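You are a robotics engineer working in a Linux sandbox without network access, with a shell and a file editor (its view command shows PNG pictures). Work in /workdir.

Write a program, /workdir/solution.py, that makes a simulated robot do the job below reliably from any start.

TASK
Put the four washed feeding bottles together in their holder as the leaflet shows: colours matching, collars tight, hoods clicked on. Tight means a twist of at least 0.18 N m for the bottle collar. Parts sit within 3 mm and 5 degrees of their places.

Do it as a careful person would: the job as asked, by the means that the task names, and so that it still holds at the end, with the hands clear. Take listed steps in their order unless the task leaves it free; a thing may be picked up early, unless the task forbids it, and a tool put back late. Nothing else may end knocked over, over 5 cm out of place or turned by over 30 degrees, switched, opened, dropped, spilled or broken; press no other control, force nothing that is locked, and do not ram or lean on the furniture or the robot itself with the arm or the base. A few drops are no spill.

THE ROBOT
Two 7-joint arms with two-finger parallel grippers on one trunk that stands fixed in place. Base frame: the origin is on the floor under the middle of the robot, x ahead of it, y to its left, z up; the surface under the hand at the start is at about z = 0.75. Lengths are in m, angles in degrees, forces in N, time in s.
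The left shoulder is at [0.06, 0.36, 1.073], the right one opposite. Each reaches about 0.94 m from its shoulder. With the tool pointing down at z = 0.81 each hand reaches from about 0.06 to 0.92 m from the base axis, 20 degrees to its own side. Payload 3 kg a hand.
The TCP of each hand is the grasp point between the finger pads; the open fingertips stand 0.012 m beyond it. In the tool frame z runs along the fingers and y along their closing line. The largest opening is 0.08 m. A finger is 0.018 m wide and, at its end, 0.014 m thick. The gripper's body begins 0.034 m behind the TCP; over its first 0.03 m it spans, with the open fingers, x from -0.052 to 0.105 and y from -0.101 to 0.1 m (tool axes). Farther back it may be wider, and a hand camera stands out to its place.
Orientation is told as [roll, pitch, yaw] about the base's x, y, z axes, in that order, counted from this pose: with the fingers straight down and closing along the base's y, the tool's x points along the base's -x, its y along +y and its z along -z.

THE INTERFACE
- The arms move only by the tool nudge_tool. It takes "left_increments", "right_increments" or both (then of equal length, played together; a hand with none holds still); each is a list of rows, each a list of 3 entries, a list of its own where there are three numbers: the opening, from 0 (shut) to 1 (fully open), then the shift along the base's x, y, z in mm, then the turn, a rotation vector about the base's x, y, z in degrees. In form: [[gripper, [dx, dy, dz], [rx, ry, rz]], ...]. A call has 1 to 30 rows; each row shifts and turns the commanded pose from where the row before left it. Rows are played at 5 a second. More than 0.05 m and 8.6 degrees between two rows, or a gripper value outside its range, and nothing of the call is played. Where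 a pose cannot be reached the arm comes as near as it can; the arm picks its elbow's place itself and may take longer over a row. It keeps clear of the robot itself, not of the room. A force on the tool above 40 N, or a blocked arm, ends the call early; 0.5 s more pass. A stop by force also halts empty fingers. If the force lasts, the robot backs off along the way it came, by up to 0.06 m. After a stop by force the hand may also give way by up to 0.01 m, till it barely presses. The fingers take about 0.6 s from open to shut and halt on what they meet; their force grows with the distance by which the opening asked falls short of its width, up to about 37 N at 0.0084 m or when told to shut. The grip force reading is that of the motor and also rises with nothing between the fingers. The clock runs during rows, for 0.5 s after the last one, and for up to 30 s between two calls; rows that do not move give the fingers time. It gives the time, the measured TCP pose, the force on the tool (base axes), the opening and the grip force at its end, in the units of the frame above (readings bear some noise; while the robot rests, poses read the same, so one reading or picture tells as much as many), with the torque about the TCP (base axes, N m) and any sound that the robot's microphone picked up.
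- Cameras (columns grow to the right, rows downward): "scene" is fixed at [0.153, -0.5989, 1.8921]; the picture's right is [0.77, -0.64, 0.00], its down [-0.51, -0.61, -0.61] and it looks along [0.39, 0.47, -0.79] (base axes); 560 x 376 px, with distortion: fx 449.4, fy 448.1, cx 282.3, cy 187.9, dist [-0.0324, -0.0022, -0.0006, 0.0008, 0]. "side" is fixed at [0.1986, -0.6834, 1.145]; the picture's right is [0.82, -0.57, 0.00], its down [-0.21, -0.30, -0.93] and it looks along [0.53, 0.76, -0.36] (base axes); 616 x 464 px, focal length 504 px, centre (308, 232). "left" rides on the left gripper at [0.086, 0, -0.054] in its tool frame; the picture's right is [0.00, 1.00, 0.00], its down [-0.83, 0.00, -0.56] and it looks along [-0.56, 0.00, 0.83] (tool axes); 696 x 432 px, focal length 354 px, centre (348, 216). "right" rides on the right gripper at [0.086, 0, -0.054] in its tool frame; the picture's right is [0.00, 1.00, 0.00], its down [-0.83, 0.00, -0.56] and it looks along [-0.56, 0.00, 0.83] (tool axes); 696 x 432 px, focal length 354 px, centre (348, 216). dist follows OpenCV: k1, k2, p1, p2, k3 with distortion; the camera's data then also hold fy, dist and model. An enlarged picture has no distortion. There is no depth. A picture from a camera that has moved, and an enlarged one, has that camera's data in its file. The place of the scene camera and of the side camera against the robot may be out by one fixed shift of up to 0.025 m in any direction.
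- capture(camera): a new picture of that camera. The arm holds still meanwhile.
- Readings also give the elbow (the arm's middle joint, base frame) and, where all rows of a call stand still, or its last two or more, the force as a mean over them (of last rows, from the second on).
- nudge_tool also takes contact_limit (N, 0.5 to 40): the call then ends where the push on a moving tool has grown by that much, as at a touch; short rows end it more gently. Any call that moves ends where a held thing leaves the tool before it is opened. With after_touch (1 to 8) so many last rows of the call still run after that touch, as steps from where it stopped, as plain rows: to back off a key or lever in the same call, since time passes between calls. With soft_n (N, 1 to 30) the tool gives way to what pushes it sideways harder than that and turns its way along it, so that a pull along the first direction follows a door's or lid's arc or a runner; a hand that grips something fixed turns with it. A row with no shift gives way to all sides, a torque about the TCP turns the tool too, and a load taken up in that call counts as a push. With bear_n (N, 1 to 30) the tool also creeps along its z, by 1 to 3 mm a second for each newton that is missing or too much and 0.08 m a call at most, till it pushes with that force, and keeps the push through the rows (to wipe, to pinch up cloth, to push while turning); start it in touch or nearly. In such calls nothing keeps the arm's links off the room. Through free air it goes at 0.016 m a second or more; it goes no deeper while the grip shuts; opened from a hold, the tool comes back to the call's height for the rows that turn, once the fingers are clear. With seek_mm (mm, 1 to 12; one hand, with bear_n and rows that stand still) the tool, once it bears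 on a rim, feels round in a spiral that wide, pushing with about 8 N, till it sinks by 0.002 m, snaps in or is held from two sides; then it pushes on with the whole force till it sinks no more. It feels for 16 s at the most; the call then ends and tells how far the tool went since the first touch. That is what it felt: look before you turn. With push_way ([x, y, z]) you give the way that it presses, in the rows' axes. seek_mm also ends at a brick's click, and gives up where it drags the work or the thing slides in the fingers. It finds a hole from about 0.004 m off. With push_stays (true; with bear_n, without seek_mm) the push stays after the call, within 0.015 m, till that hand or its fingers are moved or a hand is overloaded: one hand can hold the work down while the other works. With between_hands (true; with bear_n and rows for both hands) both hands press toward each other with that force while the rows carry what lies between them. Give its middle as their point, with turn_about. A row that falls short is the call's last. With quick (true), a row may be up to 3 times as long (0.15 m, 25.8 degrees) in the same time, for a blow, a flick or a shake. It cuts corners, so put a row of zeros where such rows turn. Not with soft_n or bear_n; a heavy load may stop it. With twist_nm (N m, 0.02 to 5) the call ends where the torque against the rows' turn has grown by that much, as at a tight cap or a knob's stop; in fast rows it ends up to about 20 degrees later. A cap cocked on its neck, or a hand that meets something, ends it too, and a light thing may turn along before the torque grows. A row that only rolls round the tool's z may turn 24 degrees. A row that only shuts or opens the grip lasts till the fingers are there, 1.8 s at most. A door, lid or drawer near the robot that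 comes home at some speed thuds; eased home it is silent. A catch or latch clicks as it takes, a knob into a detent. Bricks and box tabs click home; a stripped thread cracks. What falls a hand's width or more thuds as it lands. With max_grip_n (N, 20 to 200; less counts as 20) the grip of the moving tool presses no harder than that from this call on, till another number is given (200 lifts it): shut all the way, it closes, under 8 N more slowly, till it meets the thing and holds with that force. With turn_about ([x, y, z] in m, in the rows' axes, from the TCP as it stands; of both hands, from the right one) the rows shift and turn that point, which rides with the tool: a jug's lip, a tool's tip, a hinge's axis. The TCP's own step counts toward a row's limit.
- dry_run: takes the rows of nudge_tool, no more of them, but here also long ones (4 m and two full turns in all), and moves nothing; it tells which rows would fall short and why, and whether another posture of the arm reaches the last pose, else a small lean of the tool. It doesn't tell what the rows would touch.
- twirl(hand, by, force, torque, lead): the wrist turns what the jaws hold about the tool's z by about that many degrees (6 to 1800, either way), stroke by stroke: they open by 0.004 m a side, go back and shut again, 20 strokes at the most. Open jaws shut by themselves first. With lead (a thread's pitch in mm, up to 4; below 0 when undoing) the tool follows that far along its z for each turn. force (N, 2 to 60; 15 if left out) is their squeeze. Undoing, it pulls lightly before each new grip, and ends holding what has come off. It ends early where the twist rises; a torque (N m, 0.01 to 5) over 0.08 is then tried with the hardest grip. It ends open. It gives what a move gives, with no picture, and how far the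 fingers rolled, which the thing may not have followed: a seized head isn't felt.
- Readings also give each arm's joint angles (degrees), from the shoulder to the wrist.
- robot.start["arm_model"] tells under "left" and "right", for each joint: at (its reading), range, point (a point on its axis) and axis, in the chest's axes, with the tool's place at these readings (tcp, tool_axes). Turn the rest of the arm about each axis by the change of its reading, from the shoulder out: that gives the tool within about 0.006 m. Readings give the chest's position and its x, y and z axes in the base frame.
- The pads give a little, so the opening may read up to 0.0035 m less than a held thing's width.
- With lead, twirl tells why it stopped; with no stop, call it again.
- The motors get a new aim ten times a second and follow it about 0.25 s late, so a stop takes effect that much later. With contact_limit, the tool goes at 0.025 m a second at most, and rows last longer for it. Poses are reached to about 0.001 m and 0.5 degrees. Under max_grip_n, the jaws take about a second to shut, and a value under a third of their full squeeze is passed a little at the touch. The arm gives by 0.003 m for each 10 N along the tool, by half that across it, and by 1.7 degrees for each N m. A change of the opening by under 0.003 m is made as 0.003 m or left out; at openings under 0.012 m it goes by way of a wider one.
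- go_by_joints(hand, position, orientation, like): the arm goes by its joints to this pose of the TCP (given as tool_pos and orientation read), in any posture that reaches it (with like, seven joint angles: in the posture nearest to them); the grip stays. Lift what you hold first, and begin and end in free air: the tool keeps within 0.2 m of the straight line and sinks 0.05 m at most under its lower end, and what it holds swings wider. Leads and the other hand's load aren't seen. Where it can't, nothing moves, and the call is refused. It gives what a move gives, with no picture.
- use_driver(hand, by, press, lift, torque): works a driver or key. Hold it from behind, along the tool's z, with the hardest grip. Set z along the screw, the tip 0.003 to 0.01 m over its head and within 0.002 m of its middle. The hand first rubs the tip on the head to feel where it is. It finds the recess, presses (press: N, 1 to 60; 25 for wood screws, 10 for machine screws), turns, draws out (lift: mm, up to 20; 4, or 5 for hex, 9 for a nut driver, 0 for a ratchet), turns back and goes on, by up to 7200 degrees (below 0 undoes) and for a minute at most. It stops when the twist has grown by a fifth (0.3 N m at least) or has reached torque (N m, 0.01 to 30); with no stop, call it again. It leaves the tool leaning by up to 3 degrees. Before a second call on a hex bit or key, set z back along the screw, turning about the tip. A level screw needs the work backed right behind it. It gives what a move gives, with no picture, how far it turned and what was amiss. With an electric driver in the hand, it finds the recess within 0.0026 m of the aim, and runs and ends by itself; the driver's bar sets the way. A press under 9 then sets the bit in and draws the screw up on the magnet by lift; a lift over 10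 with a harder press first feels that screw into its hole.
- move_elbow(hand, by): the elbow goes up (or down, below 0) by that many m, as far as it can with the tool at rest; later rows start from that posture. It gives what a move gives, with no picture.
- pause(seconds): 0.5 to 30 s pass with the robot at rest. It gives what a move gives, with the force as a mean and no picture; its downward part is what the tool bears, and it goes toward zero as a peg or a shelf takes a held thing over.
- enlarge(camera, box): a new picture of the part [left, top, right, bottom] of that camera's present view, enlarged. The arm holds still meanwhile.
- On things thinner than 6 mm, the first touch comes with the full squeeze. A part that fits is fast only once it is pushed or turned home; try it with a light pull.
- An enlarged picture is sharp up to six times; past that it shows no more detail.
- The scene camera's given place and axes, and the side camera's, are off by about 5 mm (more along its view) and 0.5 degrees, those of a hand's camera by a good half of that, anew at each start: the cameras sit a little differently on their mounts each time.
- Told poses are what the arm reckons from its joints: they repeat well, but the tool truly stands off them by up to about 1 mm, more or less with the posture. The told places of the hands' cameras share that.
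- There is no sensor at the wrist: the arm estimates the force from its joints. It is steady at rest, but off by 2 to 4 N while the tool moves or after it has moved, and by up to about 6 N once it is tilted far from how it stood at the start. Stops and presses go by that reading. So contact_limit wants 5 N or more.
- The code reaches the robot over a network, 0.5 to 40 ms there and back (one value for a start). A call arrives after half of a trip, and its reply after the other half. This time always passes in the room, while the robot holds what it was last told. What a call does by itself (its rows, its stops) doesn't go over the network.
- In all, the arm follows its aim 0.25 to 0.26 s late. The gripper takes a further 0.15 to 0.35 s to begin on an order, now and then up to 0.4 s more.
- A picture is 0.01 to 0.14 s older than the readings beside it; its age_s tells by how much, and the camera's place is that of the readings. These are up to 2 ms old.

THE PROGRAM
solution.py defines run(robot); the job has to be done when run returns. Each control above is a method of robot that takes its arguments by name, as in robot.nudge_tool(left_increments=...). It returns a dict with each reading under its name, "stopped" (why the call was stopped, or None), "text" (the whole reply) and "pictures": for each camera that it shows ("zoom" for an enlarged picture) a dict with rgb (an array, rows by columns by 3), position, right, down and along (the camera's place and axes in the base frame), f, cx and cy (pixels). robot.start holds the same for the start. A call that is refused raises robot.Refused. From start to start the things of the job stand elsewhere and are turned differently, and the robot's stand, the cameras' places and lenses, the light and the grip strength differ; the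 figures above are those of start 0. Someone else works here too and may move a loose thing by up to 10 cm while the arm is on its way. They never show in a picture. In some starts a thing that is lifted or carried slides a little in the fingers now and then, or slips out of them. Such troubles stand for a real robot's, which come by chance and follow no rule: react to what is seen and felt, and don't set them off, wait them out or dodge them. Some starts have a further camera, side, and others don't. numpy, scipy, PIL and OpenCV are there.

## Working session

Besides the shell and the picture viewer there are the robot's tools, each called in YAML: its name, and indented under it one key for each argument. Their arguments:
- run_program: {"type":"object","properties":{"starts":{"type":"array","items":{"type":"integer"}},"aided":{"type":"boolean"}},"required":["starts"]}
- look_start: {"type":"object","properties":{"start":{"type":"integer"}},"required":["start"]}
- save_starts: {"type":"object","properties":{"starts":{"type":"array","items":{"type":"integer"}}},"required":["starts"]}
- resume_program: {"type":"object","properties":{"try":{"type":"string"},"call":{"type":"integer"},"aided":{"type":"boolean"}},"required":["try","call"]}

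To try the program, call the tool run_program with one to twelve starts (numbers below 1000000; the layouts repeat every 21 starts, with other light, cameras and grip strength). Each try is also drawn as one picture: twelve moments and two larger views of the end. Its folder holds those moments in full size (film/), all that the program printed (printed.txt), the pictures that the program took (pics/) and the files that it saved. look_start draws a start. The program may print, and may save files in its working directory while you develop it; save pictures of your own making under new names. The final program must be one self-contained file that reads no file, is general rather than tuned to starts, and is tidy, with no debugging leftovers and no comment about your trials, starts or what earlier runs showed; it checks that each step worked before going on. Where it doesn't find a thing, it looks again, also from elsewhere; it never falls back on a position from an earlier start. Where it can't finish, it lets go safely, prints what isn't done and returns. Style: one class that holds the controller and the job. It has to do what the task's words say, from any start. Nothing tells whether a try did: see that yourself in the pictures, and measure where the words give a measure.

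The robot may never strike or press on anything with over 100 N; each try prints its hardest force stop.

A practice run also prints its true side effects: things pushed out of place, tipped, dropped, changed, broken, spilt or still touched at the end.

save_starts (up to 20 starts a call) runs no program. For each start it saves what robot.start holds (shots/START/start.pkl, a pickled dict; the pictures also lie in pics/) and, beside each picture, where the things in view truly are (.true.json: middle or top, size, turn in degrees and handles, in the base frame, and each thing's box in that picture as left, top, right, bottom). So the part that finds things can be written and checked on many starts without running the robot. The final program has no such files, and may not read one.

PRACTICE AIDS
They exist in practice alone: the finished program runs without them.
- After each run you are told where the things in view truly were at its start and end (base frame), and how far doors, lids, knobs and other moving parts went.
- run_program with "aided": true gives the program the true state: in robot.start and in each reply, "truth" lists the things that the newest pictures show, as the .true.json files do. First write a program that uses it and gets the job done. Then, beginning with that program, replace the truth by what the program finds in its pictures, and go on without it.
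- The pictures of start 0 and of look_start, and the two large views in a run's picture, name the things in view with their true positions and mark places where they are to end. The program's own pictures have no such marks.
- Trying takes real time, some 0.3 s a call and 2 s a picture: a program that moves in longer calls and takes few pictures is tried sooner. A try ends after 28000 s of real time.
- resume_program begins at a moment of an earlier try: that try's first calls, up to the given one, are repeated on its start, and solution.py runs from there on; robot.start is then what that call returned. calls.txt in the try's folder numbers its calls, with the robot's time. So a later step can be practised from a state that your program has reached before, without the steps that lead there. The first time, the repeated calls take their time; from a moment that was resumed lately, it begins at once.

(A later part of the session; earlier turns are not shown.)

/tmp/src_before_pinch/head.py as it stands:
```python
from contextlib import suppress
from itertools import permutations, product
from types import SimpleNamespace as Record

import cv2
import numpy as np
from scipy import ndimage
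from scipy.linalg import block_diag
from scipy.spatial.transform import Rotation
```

```bash
cd /workdir; sed -n 420,842p src/d_job.py
```

```text
            before, above = above, self.pose(hand)[0][2] - p[2]
            if reached or not 2.5 * MM < above < before - 2 * MM:
                break
        return above

    def reach_down(self, hand, p, R, part):
        """Go down to a grip on the part; tells whether the hand got there.
        Where it lands on something, it edges toward where it has more room."""
        steps = 2 * MM * heading(np.radians(np.arange(0, 360, 20)))
        for _ in range(3):
            if self.descend(hand, p + .03 * UP, R, .01) < 4 * MM:
                self.settle(hand, p + .03 * UP, R)
                if self.descend(hand, p, R) < 2.5 * MM:
                    return True
            room = leeway(self.pose(hand)[0] + steps, np.tile(R, (len(steps), 1, 1)), self.asked[hand],
                          without(self.things(), [part]), [part], self.floor, (-4 * MM, 0))
            p = p + steps[room.argmax()]
            self.move(hand, (at_height(p[:2], self.pose(hand)[0][2] + 6 * MM), R))
        return False

    def close_on(self, part, costs):
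        """Look closely at a part, come down on it and grip it by the cheapest hand and hold; gives those."""
        def look(view):
            refine(part, [view], self.things(), 5 * MM, (6, 6, .7, 5, 5, 5))
            if part.quality < (.17 if part.kind == 'tube' else .3):
                self.failed.append((hand, *view.tool))
                raise RuntimeError(f'the {part.colour} {part.kind} is not where it was')
            return part

        row, column = np.unravel_index(costs.argmin(), costs.shape)
        hand, hold = list(SIDE)[row], HOLDS[part.kind][column]
        self.give_turn(hand)
        self.asked[hand] = .08
        p, R = self.hover(hand, hold, part, HOVER, look)
        self.asked[hand] = hold.grip.clear
        self.move(hand, (p + HOVER * UP, R))
        if self.reach_down(hand, p, R, part):
            if hold.grip is KNOB and part.a[2] < .5:
                self.slide_home(hand, part)
            if fits(hold.grip, self.grip(hand, hold.grip.ask)):
                return hand, hold
        self.failed.append((hand, p, R))
        self.let_go(hand, hold.grip.clear)
        raise RuntimeError(f'the {hand} hand missed the {part.colour} {part.kind}')

    def slide_home(self, hand, tube):
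        """Push the loose fingers along the knob of a lying tube, till they have met its flange and moved it a little."""
        self.grip(hand, KNOB.width + 5 * MM)
        (p, R), way = self.pose(hand), -unit(tube.a * [1, 1, 0])
        self.move(hand, (p + 7 * MM * way, R), length=2 * MM, contact_limit=7)
        tube.p = tube.p + way * max((self.pose(hand)[0] - p) @ way - 2 * MM, 0)

    def let_go(self, hand, opening):
        self.held[hand] = None
        self.grip(hand, opening)
        self.rise(hand, HOVER)
        self.grip(hand, .08)

    def take(self, part, costs):
        """Pick a part up; gives the hand that holds it."""
        hand, hold = self.close_on(part, costs)
        p, R = self.pose(hand)
        base, a = squared(hold.grip, (part.p - p) @ R, part.a @ R)
        self.held[hand] = Record(**vars(hold) | dict(colour=part.colour, origin=(p, R), p=base, a=a))
        self.loose = without(self.loose, [part])
        self.rise(hand, HOVER)
        self.check_held(hand, self.look(hand))
        return hand

    def set_down(self, hand, rest):
        """Put the held part on the table."""
        def look(view):
            self.check_held(hand, view)
            return rest

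        grip = self.held[hand].grip
        p, R = self.hover(hand, self.held[hand], rest, .03, look)
        self.settle(hand, p + .02 * UP, R)
        self.descend(hand, p, R)
        self.loose.append(rest)
        self.let_go(hand, grip.clear)

    def insert(self, hand, colour):
        """Put the held part in its place on a bottle or in its ring."""
        def look(view):
            self.follow_stack(colour, view, [self.check_held(hand, view)])
            if kind == 'collar' and self.stacks[colour][-1].quality < .17:
                self.failed.append((hand, *view.tool))
                raise RuntimeError(f'the teat does not show on the {colour} bottle')
            return self.seat(kind, colour)

        kind, grip = self.held[hand].kind, self.held[hand].grip
        top = max(part.p[2] + SHAPES[part.kind].height for part in self.stacks[colour])
        lift = top - self.seat(kind, colour).p[2] + .015
        for _ in range(3):
            p, R = self.hover(hand, self.held[hand], self.seat(kind, colour), lift, look)
            for _ in range(2):
                self.settle(hand, p + (lift - .008) * UP, R)
            if self.lower_in(hand, p, R):
                break
            self.rise(hand, p[2] + lift - self.pose(hand)[0][2])
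        else:
            self.failed.append((hand, p, R))
            raise RuntimeError(f'the {kind} does not go onto the {colour} place')
        self.leave(hand, grip, kind, colour)

    def leave(self, hand, grip, kind, colour):
        """Let go of a part in its place, a hood once it is pressed home, and check that it sits there."""
        if kind == 'hood' and self.press_home(hand):
            self.clicked.add(colour)
        part = self.seat(kind, colour)
        self.loose.append(part)
        self.let_go(hand, grip.clear)
        self.check_seated(hand, part, colour)
        if kind == 'hood' and colour not in self.clicked:
            raise RuntimeError(f'the {colour} hood did not click')
        self.count_in(part, colour)

    def lower_in(self, hand, p, R):
        """Lower the held part into its place; tells whether it may be let go."""
        hold = self.held[hand]
        if hold.kind == 'teat':             # a squeezed teat is too narrow for the tube's knob, so the grip is eased
            if self.descend(hand, p + .011 * UP, R) > 3 * MM:
                return False
            self.held[hand] = None
            self.grip(hand, hold.grip.width + MM)
            self.descend(hand, p, R)
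            return True
        above = self.descend(hand, p, R)
        if hold.kind == 'tube':             # its stem is in the bottle by then, and its cone guides it home
            return above < .015
        for feeling in {}, {'seek_mm': 3}:
            if 3 * MM < self.pose(hand)[0][2] - p[2] < .025:
                self.play(hand, [STILL] * 6, bear_n=7, push_way=[0, 0, -1], **feeling)
        return self.pose(hand)[0][2] - p[2] < 4 * MM

    def check_seated(self, hand, part, colour):
        view = self.look(hand)
        self.follow_stack(colour, view)
        refine(part, [view], self.things(), 3 * MM, (2, 2, 2, 4, 4, 4))
        if part.quality < (.38 if part.kind == 'teat' else .27) or not self.sits_right(part, colour):
            raise RuntimeError(f'the {part.kind} does not sit right on the {colour} place')

    def press_home(self, hand):
        """Push the held hood down till it clicks; tells whether it did."""
        self.grip(hand, 0)
        for force in 22, 26, 30:
            if 'snap' not in self.heard:
                self.play(hand, [STILL] * 10, bear_n=force, push_way=[0, 0, -1])
        self.play(hand, [STILL] * 8, bear_n=1, push_way=[0, 0, -1])
        return 'snap' in self.heard

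    def mount(self, kind):
        """Bring the easiest part of this kind to its place, or else one to where it can be taken better."""
        weak = seating_costs(kind)
        for part in self.loose:             # a hood that is on but not home would lift its bottle, so it is only pressed
            if part.kind == kind == 'hood' and np.linalg.norm(part.p - self.seat(kind, part.colour).p) < .012:
                hand, hold = self.close_on(part, self.hold_costs(part) + weak)
                self.loose = without(self.loose, [part])
                return self.leave(hand, hold.grip, kind, part.colour)
        seats = [(colour, self.hold_costs(self.seat(kind, colour)) + weak) for colour in COLOURS if kind not in self.mounted[colour]]
        parts = [(part, self.hold_costs(part)) for part in self.loose if part.kind == kind]
        plans = [[(np.min(first + last), np.min(first), part, colour, first, last)
                  for (part, first), (colour, last) in zip(parts, order)] for order in permutations(seats)
                 if all(part.colour == TINTS.get(kind, colour) for (part, _), (colour, _) in zip(parts, order))]
        if not parts:
            raise RuntimeError(f'a {kind} is not to be seen')
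        plan = min(plans, key=lambda plan: sum(min(job[0], 30) for job in plan))
        cost, _, part, colour, first, last = min(plan, key=lambda job: job[:2])
        if first.min() == np.inf:
            return self.make_way(part)
        detour = self.resting_place(part, first, last) if cost > 10 else (np.inf,)
        if cost < detour[0]:
            self.insert(self.take(part, first + last), colour)
        else:
            self.shift(part, *detour)

    def make_way(self, part):
        """Move another part away that keeps the hands from this one."""
        nearest = sorted(self.loose, key=lambda other: np.linalg.norm(other.p - part.p))
        other = next(other for k, other in enumerate(nearest)
                     if self.hold_costs(part, without(self.things(), nearest[k + 1:])).min() == np.inf)
        if other is part:
            raise RuntimeError(f'the {part.colour} {part.kind} is out of reach')
        self.put_aside(other, make_box(part.p, np.eye(3), (.35, .2, .1)))

    def clear_holder(self):
        """Move the parts away from the holder that could no longer be taken once the bottles stand in it."""
        for part in [part for part in self.loose if part.kind != 'bottle' and gap_to(work_room(self.rings()), part.p) < .05]:
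            stacks = sum([stack_up(ring, STEPS[:STEPS.index(part.kind) + 1]) for ring in self.rings()], [])
            if self.hold_costs(part, self.fixtures + stacks).min() > self.hold_costs(part).min() + 8:
                self.put_aside(part)

    def put_aside(self, part, *avoid):
        """Move a part out of the hands' way."""
        self.shift(part, *self.resting_place(part, self.hold_costs(part), avoid=[work_room(self.rings()), *avoid]))

    def shift(self, part, cost, rest, costs):
        """Move a part to a resting place on the table."""
        if cost == np.inf:
            raise RuntimeError(f'there is no way to move the {part.colour} {part.kind}')
        self.set_down(self.take(part, costs), rest)

    # ---- the collars

    def make_room(self):
        """Slide the empty holder a little if both hands could not otherwise work on each bottle."""
        move = holder_shift(self.arms, self.rings(), self.loose, self.fixtures, self.floor, self.slid)
        if move is None or not np.any(move):
            return
        ring, centre, (shift, twist) = self.rings()[1], self.centre(), move
        hand, hold = self.close_on(ring, self.hold_costs(ring))
        p, R = self.pose(hand)
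        for _ in range(3):
            if self.move(hand, (centre + shift + turn(twist) @ (p - centre), turn(twist) @ R), length=3 * MM, contact_limit=12):
                break
        twist = rotvec(self.pose(hand)[1] @ R.T) * UP
        shift_parts(self.rings(), (self.pose(hand)[0] - p) * [1, 1, 0], twist, p)
        self.square_rings()
        self.slid += self.centre() - centre, twist
        self.let_go(hand, hold.grip.clear)
        self.follow_stack(ring.colour, self.look(hand))

    def over_collar(self, hand, colour, R):
        """Look at a bottle from above and put the open fingers round its collar; gives the place of the TCP."""
        self.asked[hand] = .08
        self.travel(hand, at_height(self.stacks[colour][1].p[:2], PLATE + COLLAR_GRIP + HOVER), R)
        p = at_height(self.follow_stack(colour, self.look(hand))[:2], PLATE + COLLAR_GRIP)
        self.asked[hand] = GRIPS['collar'][0].clear
        for _ in range(2):
            self.settle(hand, p + .035 * UP, R)
        if self.descend(hand, p, R) > 3 * MM:
            self.rise(hand, HOVER)
            raise RuntimeError(f'something is in the way at the {colour} collar')
        return p

    def run_down(self, colour):
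        """Screw a collar down its thread, till it goes no lower and the bottle turns with it."""
        foot, grip = self.stacks[colour][1].p, GRIPS['collar'][0]
        hand = min(SIDE, key=lambda hand: np.linalg.norm(foot - self.arms[hand].point[1]))
        R = tool_axes(np.degrees(bearing(self.arms[hand], foot) + SIDE[hand] * self.arms[hand].limits[6].mean()) + 127)
        self.give_turn(hand)
        p = self.over_collar(hand, colour, R) + MM * UP
        for stroke in range(6):
            self.move(hand, (p, R))
            self.grip(hand, 0)
            self.play(hand, [STILL] * 4, bear_n=6)
            high = self.pose(hand)[0][2]
            self.play(hand, [([0, 0, 0], [0, 0, -8.4])] * 30, bear_n=6)
            sunk, p = high - self.pose(hand)[0][2], at_height(self.pose(hand)[0][:2], p[2])
            self.play(hand, [([0, 0, 2], [0, 0, 0])])
            self.grip(hand, grip.clear)
            self.move(hand, (p, self.pose(hand)[1]))
            if stroke > 1 and sunk < 1.2 * MM:
                break
        self.let_go(hand, grip.clear)
        collar = self.stacks[colour][-1]
        collar.p = at_height(collar.p[:2], PLATE + SEATS['collar'])
        self.screwed.add(colour)

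    def clear_front(self):
        """Move the parts away that stand where a hand has to go to hold a bottle from the side."""
        for part in [part for part in self.loose if gap_to(work_room(self.rings()), part.p) < .05]:
            if any(stance(self.arms, self.stacks, colour, self.fixtures + [part], self.floor)[0] >
                   stance(self.arms, self.stacks, colour, self.fixtures, self.floor)[0] + 1
                   for colour in COLOURS if colour not in self.tight):
                self.put_aside(part)

    def twist(self, hand):
        """Turn the gripped collar against the other hand till both feel it tight; tells whether they did."""
        def torques():
            return np.array([self.state[hand + '_torque'][2], -self.state[OTHER[hand] + '_torque'][2]])

        self.play(hand, [STILL] * 5)
        before, firm = torques(), 0
        for _ in range(12):
            if self.play(hand, [([0, 0, 0], [0, 0, -1])] * 2 + [STILL] * 3):
                return False
            felt = torques() - before
            firm += felt.mean() > 2 * TIGHT and felt.min() > 1.4 * TIGHT
            if firm == 4:
                return True
        return False

    def hold_still(self, hand, colour, angle):
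        """Grip a bottle from the side, with the hand along this heading."""
        p, R = (column[0] for column in side_poses(self.stacks[colour], np.array([angle])))
        behind = p - .06 * R[:, 2] * [1, 1, 0]
        if hand not in self.level:
            self.park(OTHER[hand])
            self.park(hand)
            self.level.add(hand)
            if not self.change_posture(hand, at_height(behind[:2], 1.07), R, SIDE_POSTURE):
                raise RuntimeError(f'the {hand} arm finds no way to the {colour} bottle')
        self.move(hand, *self.route(hand, behind + .13 * UP, R))
        self.follow_stack(colour, self.look(hand))
        p = side_poses(self.stacks[colour], np.array([angle]))[0][0]
        self.asked[hand] = .066
        self.settle(hand, p + .125 * UP, R)
        if self.descend(hand, p, R, 5 * MM) > 4 * MM or not fits(GRIPS['bottle'][0], self.grip(hand, 0)):
            raise RuntimeError(f'the {hand} hand missed the {colour} bottle')

    def tighten(self):
        """Tighten the easiest collar that is left, with one hand holding its bottle still."""
        stances = {colour: stance(self.arms, self.stacks, colour, self.loose + self.fixtures, self.floor)
                   for colour in COLOURS if colour not in self.tight}
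        colour = min(stances, key=lambda colour: stances[colour][0] - 2 * (stances[colour][1] in self.level))
        _, steady, angle = stances[colour]
        if steady is None:
            raise RuntimeError(f'there is no room to hold the {colour} bottle')
        self.hold_still(steady, colour, angle)
        hand, R = OTHER[steady], tool_axes(angle + 192)
        self.move(hand, (at_height(self.stacks[colour][1].p[:2], 1.06), R))
        p = self.over_collar(hand, colour, R)
        for _ in range(4):
            self.move(hand, (p, R))
            self.grip(hand, 0)
            if self.twist(hand):
                self.tight.add(colour)
            self.grip(hand, GRIPS['collar'][0].clear)
            if colour in self.tight:
                break
        self.free_hands()
        self.park(hand)
        if colour not in self.tight:
            self.screwed.discard(colour)
            raise RuntimeError(f'the {colour} collar did not get tight')

    def free_hands(self):
        """Open both hands and lift them clear, the one on the collar first."""
        for hand in sorted(SIDE, key=lambda hand: hand in self.level):
            height = self.pose(hand)[0][2]
            if not self.held[hand] and height < .94:
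                self.grip(hand, min(self.state[hand + '_gripper_width'] + .012, .08) if self.asked[hand] < .05 else self.asked[hand])
                self.rise(hand, (.95 if hand in self.level else 1.06) - height)

    # ---- the job

    def left_to_do(self):
        """The steps that are not done, in the leaflet's order."""
        steps = []
        for kind in STEPS:
            steps += [(kind, colour) for colour in COLOURS if kind not in self.mounted[colour]]
            if kind == 'collar':
                steps += [('tightening', colour) for colour in COLOURS if colour not in self.tight]
        return steps

    def next_step(self):
        step, self.heard = self.left_to_do()[0][0], ''
        unscrewed = [colour for colour in COLOURS if 'collar' in self.mounted[colour] and colour not in self.screwed]
        if step != 'tightening' or unscrewed:
            for hand in list(self.level):
                self.park(OTHER[hand])
                self.park(hand)
        if unscrewed:
            self.run_down(unscrewed[0])
        elif step == 'tightening':
            if not self.level:
                self.clear_front()
            self.tighten()
        else:
            self.mount(step)
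        if 'thud' in self.heard:
            raise RuntimeError('something has fallen')

    def put_down(self, hand):
        """Get rid of the held part, on a free place of the table or else where it was taken from."""
        (p, R), hold = self.pose(hand), self.held[hand]
        first, holds = np.full((2, len(HOLDS[hold.kind])), np.inf), HOLDS[hold.kind]
        first[list(SIDE).index(hand), np.argmax([(other.grip is hold.grip) * (2 + other.a @ hold.a) for other in holds])] = 0
        rest = self.resting_place(make_part(hold.kind, hold.colour, p + R @ hold.p, R @ hold.a), first)[1]
        with suppress(RuntimeError):
            if rest:
                self.set_down(hand, rest)
        if self.held[hand]:
            self.line_up(hand, *hold.origin)
            self.settle(hand, hold.origin[0] + .03 * UP, hold.origin[1])
            self.descend(hand, *hold.origin)
            self.let_go(hand, hold.grip.clear)

    def let_go_safely(self):
        """Put down whatever is held, and take the hands out of the way."""
        self.free_hands()
        for hand in SIDE:
            if self.held[hand]:
                self.put_down(hand)
        for hand in sorted(SIDE, key=lambda hand: hand in self.level):
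            self.park(hand)

    def get_bearings(self):
        """Find out how things stand, at the start and after a setback."""
        self.let_go_safely()
        self.survey()
        if self.wanted() and self.tours == 1:
            self.survey()
        if not any(self.mounted.values()):
            self.make_room()
            self.clear_holder()

    def run(self):
        tries, known = [], False
        while self.left_to_do() and tries.count(self.left_to_do()) < TRIES:
            tries.append(self.left_to_do())
            for arm in self.arms.values():
                arm.bend = BENDS[tries.count(tries[-1]) > 4]
            try:
                if not known:
                    self.get_bearings()
                known = True
                self.next_step()
            except (RuntimeError, self.robot.Refused) as trouble:
                print('Setback:', trouble)
                known = False
        try:
            self.let_go_safely()
        except (RuntimeError, self.robot.Refused) as trouble:
            print('The hands could not be cleared:', trouble)
        left = ', '.join(f'{step} ({colour})' for step, colour in self.left_to_do())
        print(f'Not done: {left}' if left else 'All four bottles are put together.')


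def run(robot):
    BottleAssembly(robot).run()
```

```bash
cd /workdir; cat src/head.py src/a_geometry.py; cat src/c_planning.py
```

```text
from contextlib import suppress
from copy import deepcopy
from itertools import permutations, product
from types import SimpleNamespace as Record

import cv2
import numpy as np
from scipy import ndimage
from scipy.linalg import block_diag
from scipy.spatial.transform import Rotation

MM = 1e-3
UP = np.array([0., 0., 1.])
DOWNWARD = np.diag([-1., 1., -1.])          # tool axes with the fingers down and no yaw
SIDE = {'left': 1, 'right': -1}
OTHER = {'left': 'right', 'right': 'left'}
BENDS = 27, 14                              # degrees that an elbow keeps from straight: as a rule, and if need be


def unit(v):
    v = np.asarray(v, float)
    return v / (np.linalg.norm(v, axis=-1, keepdims=True) + 1e-12)


def turn(rotvec):
    return Rotation.from_rotvec(rotvec).as_matrix()


def rotvec(R):
    return Rotation.from_matrix(R).as_rotvec()


def least_turn(a, b):
    """The smallest rotation that takes the direction a to b."""
    return turn(unit(np.cross(a, b) + 1e-9 * across(a)[0]) * np.arccos(np.clip(a @ b, -1, 1)))


def angle_between(R, Q):
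    return np.degrees(np.linalg.norm(rotvec(R @ Q.swapaxes(-1, -2)), axis=-1))


def across(a):
    """Two unit vectors square to a and to each other."""
    e = unit(np.cross(a, [0, 1, 0] if abs(a[1]) < .9 else [1, 0, 0]))
    return np.array([e, np.cross(a, e)])


def heading(angle):
    return np.stack([np.cos(angle), np.sin(angle), 0 * angle], -1)


def tilt_of(a):
    return np.degrees(np.arccos(np.clip(a[..., 2], -1, 1)))


def tool_axes(yaw, pitch=0.):
    """The tool pitched about its closing line, then yawed (degrees)."""
    angles = np.stack(np.broadcast_arrays(pitch, yaw), -1)
    return Rotation.from_euler('yz', angles, degrees=True).as_matrix() @ DOWNWARD


def make_arm(start, hand):
    model = start['arm_model'][hand]
    axes, origin = np.array(start['chest axes']), np.array(start['chest position'])
    return Record(side=SIDE[hand], rest=np.radians(model['at']), limits=np.radians(model['range']), bend=BENDS[0],
                  axis=unit(np.array(model['axis']) @ axes), point=np.array(model['point']) @ axes + origin,
                  tcp=np.array(model['tcp']) @ axes + origin, R=turn(rotvec((np.array(model['tool_axes']) @ axes).T)))


def forward(arm, q):
    """Tool poses, joint places and joint axes for rows of joint angles."""
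    R, t, places, axes = np.tile(np.eye(3), (len(q), 1, 1)), np.zeros((len(q), 3)), [], []
    for axis, point, angle in zip(arm.axis, arm.point, (q - arm.rest).T):
        places.append(R @ point + t)
        axes.append(R @ axis)
        R = R @ turn(angle[:, None] * axis)
        t = places[-1] - R @ point
    return R @ arm.tcp + t, R @ arm.R, np.stack(places, 1), np.stack(axes, 1)


def bearing(arm, p):
    return np.arctan2(p[..., 1] - arm.point[0, 1], p[..., 0] - arm.point[0, 0])


def lean_and_yaw(arm, p, R):
    """Split a tool pose into a lean from the vertical and a yaw that the wrist can take without wrapping round."""
    z = R[..., 2]
    lean = unit(np.cross(-UP, z)) * np.arccos(np.clip(-z[..., 2:], -1, 1))
    x = (turn(-lean) @ R)[..., 0]
    middle = bearing(arm, p) + arm.side * arm.limits[6].mean()
    return lean, middle + (np.arctan2(-x[..., 1], -x[..., 0]) - middle + np.pi) % (2 * np.pi) - np.pi


def inverse(arm, p, R, seed=None):
    """Joint angles for rows of tool poses, and whether they are reached well inside the limits.
    The seed is the posture to keep near, its first angle counted from the tool's bearing."""
    q = np.tile(np.radians([0., 25, 0, 100, 0, 55, 0]) if seed is None else seed, (len(p), 1))
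    q[:, 0] -= arm.side * bearing(arm, p)
    if seed is None:
        q[:, 6] = arm.side * (lean_and_yaw(arm, p, R)[1] - bearing(arm, p))
    low, high = (arm.limits + np.radians([[8, -8]] * 3 + [[arm.bend, -8]] + [[8, -8]] * 2 + [[14, -14]])).T
    ease = np.array([1, 1, .3, 1, 1, 1, 1])
    for _ in range(30):
        t, now, places, axes = forward(arm, q)
        miss = np.c_[p - t, .2 * rotvec(R @ now.swapaxes(1, 2))]
        J = np.concatenate([np.cross(axes, t[:, None] - places), .2 * axes], 2) * ease[:, None]
        step = ease * (J @ np.linalg.solve(J.swapaxes(1, 2) @ J + 1e-4 * np.eye(6), miss[..., None]))[..., 0]
        q = np.clip(q + step / np.maximum(1, np.abs(step).max(1, keepdims=True) / .3), low, high)
    return q, np.linalg.norm(miss, axis=1) < .5 * MM


def forearm_balls(arm, q):
    """The wrist and the forearm, which bulges to one side of it, as balls: rows of centres, and the radii."""
    _, _, places, axes = forward(arm, q)
    centres = [places[:, 5] + aside * axes[:, 5] + back * arm.side * axes[:, 4]
               for aside, back in ((0, 0), (.08, 0), (.085, .09), (.02, .2), (0, .29))]
    return np.stack([places[:, 6], *centres], 1), np.array([.05, .058, .055, .035, .062, .065])


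def stretch(arm, p, R):
    """The least distance that the wrist can have from the shoulder at these tool poses."""
    way, z = p - .207 * R[..., 2] - arm.point[1], R[..., 2]
    return np.hypot(np.sum(way * z, -1), np.linalg.norm(np.cross(way, z), axis=-1) - .088)


def glide(arm, start, end, count):
    """Tool poses that lead from start to end, the wrist turning the way that it can and keeping off the shoulder."""
    (lean0, yaw0), (lean1, yaw1) = lean_and_yaw(arm, *start), lean_and_yaw(arm, *end)
    s, way = np.linspace(0, 1, count)[:, None], end[0] - start[0]
    p, R = start[0] + s * way, turn(lean0 + s * (lean1 - lean0)) @ turn((yaw0 + s * (yaw1 - yaw0)) * UP) @ DOWNWARD
    far = stretch(arm, p, R)
    bow = np.maximum(min(far[0], far[-1], .33) - far, 0) * min(10 * np.linalg.norm(way[:2]), 1.3)
    return p + bow[:, None] * heading(bearing(arm, p)), R
STEPS = ('bottle', 'tube', 'teat', 'collar', 'hood')
SEATS = {'bottle': 0, 'tube': .046, 'teat': .115, 'collar': .101, 'hood': .1145}     # heights above the ring's foot
THREAD = .0055                              # how far a collar goes down its thread
FLANGE = .067                               # height of a vent tube's flange, on which it pivots when it lies
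PARK = np.array([.35, .39, 1.15])           # where the left hand waits, the right one opposite
HOVER = .07                                 # height over a grip from which the hand looks at it
COLLAR_GRIP = .1215                         # TCP height above the ring's foot at which the palm clears the teat
SIDE_POSTURE = np.radians([8, 40, 1, 109, -139, 66, -16])       # of an arm that holds a bottle from the side


def make_grip(low, first, last, width, ask, spare=12):
    """A way to take a part, in mm: how low on its axis the pads may go, the stretch that they bear on, the width
    there, the opening to ask for, and how much wider the fingers open on their way."""
    return Record(low=low * MM, stretch=np.arange(first, last) * MM, width=width * MM, ask=ask * MM, clear=(width + spare) * MM)


KNOB, STEM = make_grip(71, 69, 81, 15, 0), make_grip(28, 0, 60, 8, 0)
GRIPS = {'ring': [make_grip(5, 0, 24, 58.6, 0)],
         'bottle': [make_grip(low, 10, 87, 50, 0) for low in (74, 24)],
         'tube': [KNOB, STEM],
         'teat': [make_grip(4.6, 3, 17, 25, 21.5)],
         'collar': [make_grip(2.5, 0, 13, 49.2, 0)],
         'hood': [make_grip(8, 0, 27, 48.6, 46.5)]}


def fits(grip, opening):
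    """Whether the fingers may have the part at this opening. A soft part may be squashed."""
    return (-np.inf if grip.ask else -5.5 * MM) < opening - grip.width < 5.5 * MM


def make_hold(kind, grip, slant):
    """A way in which a part may sit between the pads: its base point and axis in the tool frame."""
    a = np.array([np.sin(np.radians(slant)), 0, -np.cos(np.radians(slant))])
    return Record(kind=kind, grip=grip, a=a, p=-a * (grip.low + MM * (12 * abs(a[2]) + 9 * abs(a[0]))), risk=0)


def makeshift_holds(kind):
    """Holds that serve only to move a part to where it can be taken better: grip, base point, axis and risk."""
    if kind in ('collar', 'hood'):          # by the pads' corners, for a part at arm's length
        for slant in -45, 45:
            hold = make_hold(kind, GRIPS[kind][0], slant)
            yield hold.grip, hold.p + 6.5 * MM * unit(UP - hold.a[2] * hold.a), hold.a, 2
    if kind == 'tube':                      # by its stem or the faces of its flange; the closing pads swing it into line
        for low, skew in product((0, 22, 38), np.radians([0, 12, -12, 24, -24])):
            grip = make_grip(low, 0, 60, 8, 0, 12 + 2 * abs(np.sin(skew)) * (FLANGE / MM - low))
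            for hold in [make_hold(kind, grip, slant) for slant in np.r_[-113:-59:9, 59:114:9]]:
                a = turn(skew * UP) @ hold.a
                yield grip, hold.p + FLANGE * (hold.a - a), a, 2
        for skew in np.radians([0, 20, -20]):
            grip = make_grip(60, 60, 70, 9, 0, 9 + 12 * abs(skew))
            for lean, side in product(np.radians([0, 6]), (1, -1)):
                a = heading(side * np.pi / 2 + skew) * np.cos(lean) - UP * np.sin(lean)
                yield grip, .0195 * UP - a * grip.stretch.mean(), a, 4 + 20 * lean + 4 * abs(skew)


HOLDS = {kind: [make_hold(kind, grip, slant) for grip in grips for slant in range(-135, 136, 15)]
         + [Record(kind=kind, grip=grip, p=p, a=a, risk=risk) for grip, p, a, risk in makeshift_holds(kind)]
         for kind, grips in GRIPS.items()}


def seating_costs(kind):
    """For each hold: what it adds to the cost of putting the part in its place. Slanted pads may cock a teat."""
    return [np.inf if hold.risk else 4 * (kind == 'teat' and hold.a[2] > -.99) for hold in HOLDS[kind]]


def hand_balls(opening, hold=None):
    """The hand and what it holds as balls in the tool frame: rows of x, y, z and radius. The pads come first."""
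    half = opening / MM / 2
    balls = [(x, s * (half + y), z, 0) for z in (12, 3, -6) for x in (-9, 0, 9) for y in (0, 14) for s in (1, -1)]
    balls += [(x, s * (half + y), z, 0) for y, z in ((4, -15), (18, -15), (4, -25), (22, -25), (26, -33))
              for x in (-10, 0, 10) for s in (1, -1)]
    for y in np.linspace(-94, 94, 14):
        side = np.interp(abs(y), [60, 94], [22, 16])
        balls += [(x, y, -42, 8) for x in np.linspace(-side, side, 4)]
        balls += [(x, y, z, 8) for x in np.linspace(-side, side, 2 + (abs(y) > 90)) for z in (-58, -75, -92)]
    balls += [(-40, y, z, 12) for y in (-6, 6) for z in (-53, -68, -82)]
    balls += [(91, y, -60, 17) for y in (-6, 6)] + [(74, 0, -69, 8), (58, 0, -77, 8), (42, 0, -86, 8)]
    balls += [(x, y, -125, 28) for x in (-10, 10) for y in (-62, 62)] + [(0, 0, z, 45) for z in (-140, -170, -200, -230)]
    balls = np.array(balls) * MM
    if hold:
        shape = SHAPES[hold.kind]
        heights = np.linspace(0, shape.height, 2 + int(shape.height / shape.radius))
        balls = np.vstack([balls, np.c_[hold.p + np.outer(heights, hold.a), np.full(len(heights), shape.radius)]])
    return balls


def wrist_balls():
    """Balls in the tool frame round all places where the wrist may be."""
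    return np.c_[.12 * heading(np.radians(np.arange(0, 360, 30))) - .207 * UP, np.full(12, .055)]


def placed(balls, p, R):
    """The centres of the balls for rows of tool poses."""
    return p[:, None] + balls[:, :3] @ R.swapaxes(1, 2)


def clearance(centres, radii, things, lifts=(0,)):
    """For rows of balls, raised by each of the lifts: their least distance from the things, up to 3 cm."""
    gap = np.full(len(centres), .03)
    for thing in things:
        near = np.nonzero(gap_to(thing, centres) - radii < .03)
        for lift in lifts:
            np.minimum.at(gap, near[0], gap_to(thing, centres[near] + lift * UP) - radii[near[1]])
    return gap


def headroom(centres, radii, floor):
    """For rows of balls: their least height over the table and the mats."""
    return np.min(centres[..., 2] - radii - floor_under(floor, centres), 1)


def tool_poses(hold, goal, R, floor):
    """Tool poses all round the goal that put the hold onto it, the first nearest to R, with the fingertips kept
    off the table; and how far each was drawn back for that, in the plane between the pads."""
    lying, now = abs(goal.a[2]) < .5, R @ hold.a
    R = turn(lying * (np.arctan2(goal.a[1], goal.a[0]) - np.arctan2(now[1], now[0])) * UP) @ R
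    angles = np.radians(np.r_[0:12, -12:0] * (4 if lying else 15))
    R = turn(np.outer(angles, goal.a)) @ least_turn(R @ hold.a, goal.a) @ R
    p = goal.p - R @ hold.p
    tips = np.vstack([hand_balls(opening)[:12] for opening in (hold.grip.clear, hold.grip.width)])
    back = unit(UP - R[:, 2, 1:2] * R[..., 1])
    raised = np.maximum(2 * MM - headroom(placed(tips, p, R), 0, floor), 0) / np.maximum(back[:, 2], .1)
    return p + raised[:, None] * back, R, raised


def pad_contact(grip, part, p, R):
    """For rows of tool poses: along what length the pads would bear on the part. Their very ends would push a
    lying part out."""
    line = (part.p + np.outer(grip.stretch, part.a) - p[:, None]) @ R
    end = (9.5 if abs(part.a[2]) < .5 else 11.5) * MM
    return MM * np.sum((np.abs(line[..., 0]) < 8.5 * MM) & (-5.5 * MM < line[..., 2]) & (line[..., 2] < end), 1)


def strain(arm, p, R, things, seed=None):
    """For rows of tool poses: a cost that grows near the arm's limits, infinite where the arm can't come down
    to the pose or its wrist meets something."""
    q, reached = inverse(arm, np.vstack([p, p + .12 * UP]), np.vstack([R, R]), seed)
    centres, radii = forearm_balls(arm, q[:len(p)])
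    gap = np.minimum(clearance(centres, radii, things), np.min(centres[..., 2] - radii, 1) - MAT)
    room = np.degrees(np.minimum(q - arm.limits[:, 0] - np.radians(arm.bend - 4) * np.eye(7)[3], arm.limits[:, 1] - q)).min(1)
    folded = np.maximum(.3 - np.min([stretch(arm, p + lift * UP, R) for lift in (0, .1, .2)], 0), 0)
    cost = 8 / room.reshape(2, -1).min(0) + (folded / .02) ** 2 + (6 * MM / np.maximum(gap, MM)) ** 2
    return np.where((gap > 2 * MM) & reached.reshape(2, -1).all(0), cost, np.inf)


def leeway(p, R, opening, things, own, floor, lifts=(0, .01, .022, .036, .052, .07)):
    """For rows of tool poses: the room that the hand has on its way straight down to them.
    The own things are those that it works on, and may come closer to."""
    balls = hand_balls(opening)
    centres, radii = placed(balls, p, R), balls[:, 3]
    return np.min([clearance(centres, radii, things, lifts), clearance(centres, radii, own, lifts) + 6 * MM,
                   4 * headroom(centres, radii, floor)], 0)


def rate(arm, p, R, opening, things, own, floor, seed=None):
    """For rows of tool poses that the hand comes straight down to: their cost, infinite where it can't be done."""
    gap, cost = leeway(p, R, opening, things, own, floor), np.full(len(p), np.inf)
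    free = gap > 1.2 * MM
    if free.any():
        cost[free] = 10 * MM / gap[free] + strain(arm, p[free], R[free], things + own, seed)
    return cost


def screened(goal, p, R, things):
    """For rows of tool poses: what share of the goal the camera misses while the hand hovers over the pose."""
    eyes = (p + HOVER * UP + R @ CAMERA)[:, None]
    ways = goal.p + np.outer([.1, .5, .9], goal.a * SHAPES[goal.kind].height) - eyes
    lines = eyes[:, None] + ways[:, :, None] * np.linspace(.05, .9, 14)[:, None]
    blocked = clearance(lines.reshape(-1, 14, 3), np.zeros(14), things).reshape(-1, 3) < 3 * MM
    return np.mean(blocked | (np.sum(unit(ways) * (R @ SIGHT)[:, None], 2) < np.cos(np.radians(29))), 1)


def approaches(arm, holds, goal, things, own, floor, R=DOWNWARD):
    """For each hold: the tool poses all round the goal, and their costs."""
    p, R, raised = (np.array(column) for column in zip(*[tool_poses(hold, goal, R, floor) for hold in holds]))
    tilt, cost = tilt_of(-R[..., 2]), np.full(raised.shape, np.inf)
    fair = (tilt < 78) & (np.linalg.norm(p - arm.point[1], axis=2) < 1)
    for grip in {id(hold.grip): hold.grip for hold in holds}.values():
        rows = fair & np.array([hold.grip is grip for hold in holds])[:, None]
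        rows[rows] = (raised[rows] == 0) | (pad_contact(grip, goal, p[rows], R[rows]) > 4.5 * MM)
        if rows.any():
            cost[rows] = rate(arm, p[rows], R[rows], grip.clear, things, own, floor)
    rows = cost < np.inf
    cost[rows] += 5 * screened(goal, p[rows], R[rows], things) ** 2
    cost += [[hold.risk] for hold in holds]
    crossing = np.maximum(-arm.side * p[..., 1] - .1, 0)
    crowding = np.maximum(.3 - np.linalg.norm((p - .15 * R[..., 2] - PARK * [1, -arm.side, 1])[..., :2], axis=2), 0)
    return p, R, cost + (tilt / 40) ** 2 + raised / (3 * MM) + crossing / .1 + (crowding / .03) ** 2


def side_poses(stack, angles):
    """Poses of the hand that holds a bottle from the side, coming along these headings (degrees)."""
    R = tool_axes(angles + 180, 87)
    return at_height(stack[1 if len(stack) > 1 else 0].p[:2] - 4 * MM * R[:, :2, 2], stack[0].p[2] + .052), R


def stance(arms, stacks, colour, things, floor):
    """How one hand best holds a bottle from the side while the other turns its collar: the cost, that hand and
    its heading."""
    row = stacks[COLOURS[0]][0].p - stacks[COLOURS[-1]][0].p
    angles = np.degrees(np.arctan2(-row[0], row[1])) + np.array([0., -3, 3, -6, 6])
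    side, own, best = side_poses(stacks[colour], angles), sum(stacks.values(), []), (np.inf, None, None)
    top = np.tile(stacks[colour][0].p + COLLAR_GRIP * UP, (2 * len(angles), 1)), tool_axes(np.r_[angles + 192, angles + 168])
    for hand in SIDE:
        steady, turning = arms[hand], arms[OTHER[hand]]
        cost = strain(turning, *top, []).reshape(2, -1).max(0)
        if cost.min() < np.inf:
            cost += rate(steady, *side, .066, things, own, floor, SIDE_POSTURE)
        if cost.min() < np.inf:
            below, radii = forearm_balls(steady, inverse(steady, *side, SIDE_POSTURE)[0])
            above = forearm_balls(turning, inverse(turning, *top)[0][:len(angles)])[0]
            gap = np.min(np.linalg.norm(below[:, None] - above[:, :, None], axis=3) - radii - radii[:, None], (1, 2))
            cost += (.015 / np.maximum(gap, MM)) ** 2
        if cost.min() < best[0]:
            best = cost.min(), hand, angles[cost.argmin()]
    return best


def plate_outline(rings):
    """Points round the edge of the holder's plate."""
    plate, angle = holder_base(rings), np.linspace(0, 2 * np.pi, 24, endpoint=False)
    circle = .04 * np.c_[np.cos(angle), np.sin(angle), 0 * angle]
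    return plate.p + np.vstack([circle + [0, y, 0] for y in np.linspace(-.113, .113, 9)]) @ plate.axes


def work_room(rings):
    """The space round the holder and in front of it that the hands need, as a box."""
    plate = holder_base(rings)
    return make_box(plate.p - .12 * plate.axes[0], plate.axes, (.22, .22, .1))


def stack_up(ring, kinds):
    """A ring with these parts in their places."""
    return [ring] + [make_part(kind, TINTS.get(kind, ring.colour), ring.p + SEATS[kind] * UP) for kind in kinds]


def holder_shift(arms, rings, loose, fixtures, floor, slid):
    """The least slide and turn of the holder after which both hands can work on every bottle, or None.
    Together with the slide and turn that it has had, they leave it near its place."""
    centre = np.mean([ring.p for ring in rings], 0)
    moves = [(shift, twist * UP) for shift in at_height(grid((0, 0), 4, 1).reshape(-1, 2) / 100, 0)
             for twist in np.radians(np.arange(-20, 21, 4))
             if np.linalg.norm(shift + slid[0]) < .042 and abs(twist + slid[1, 2]) < np.radians(21)]
    moves.sort(key=lambda move: np.hypot(np.linalg.norm(move[0]), .12 * move[1][2]))
    rim, order, best = plate_outline(rings), list(COLOURS), (np.inf, None)
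    room = min(8 * MM, clearance(rim[None], np.zeros(len(rim)), loose + fixtures)[0] - MM)
    for shift, twist in moves:
        path = np.array([centre + s * shift + (rim - centre) @ turn(s * twist).T for s in (.5, 1)])
        if (clearance(path, np.zeros(len(rim)), loose + fixtures).min() < room
                or np.sum(floor_under(floor, path[1]) > TABLE) > np.sum(floor_under(floor, rim) > TABLE)):
            continue
        stacks = {ring.colour: stack_up(make_part('ring', ring.colour, ring.p), ('bottle', 'teat')) for ring in rings}
        shift_parts(sum(stacks.values(), []), shift, twist, centre)
        worst = 0
        for colour in order:
            worst = max(worst, stance(arms, stacks, colour, fixtures, floor)[0])
            if worst >= best[0]:
                order.sort(key=lambda other: other != colour)
                break
        else:
            best = worst, (shift, twist)
            if worst < 2.2:
                break
    return best[1]


def free_spots(floor, things, near, radius):
    """Places of bare table with room for a thing of this radius, the nearest to a point first."""
    room = ndimage.distance_transform_edt(floor.bare)[::10, ::10] * 2 * MM
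    points = at_height(floor.xy[::10, ::10][room > radius + .015], TABLE)
    points = points[clearance(points[:, None] + .02 * UP, np.array([radius]), things) > .025]
    spots = []
    for point in points[np.argsort(np.linalg.norm(points - near, axis=1))]:
        if len(spots) < 14 and all(np.linalg.norm(point - spot) > .05 for spot in spots):
            spots.append(point)
    return spots


def resting(part, spot, tilt, angle):
    """The part as it would rest on the table with its middle over the spot, its top tilted toward a heading."""
    a = heading(np.float64(angle)) * np.sin(np.radians(tilt)) + UP * np.cos(np.radians(tilt))
    base = spot - a * [1, 1, 0] * SHAPES[part.kind].height / 2 + UP * depth_below(part.kind, a)
    return make_part(part.kind, part.colour, base, a)
```

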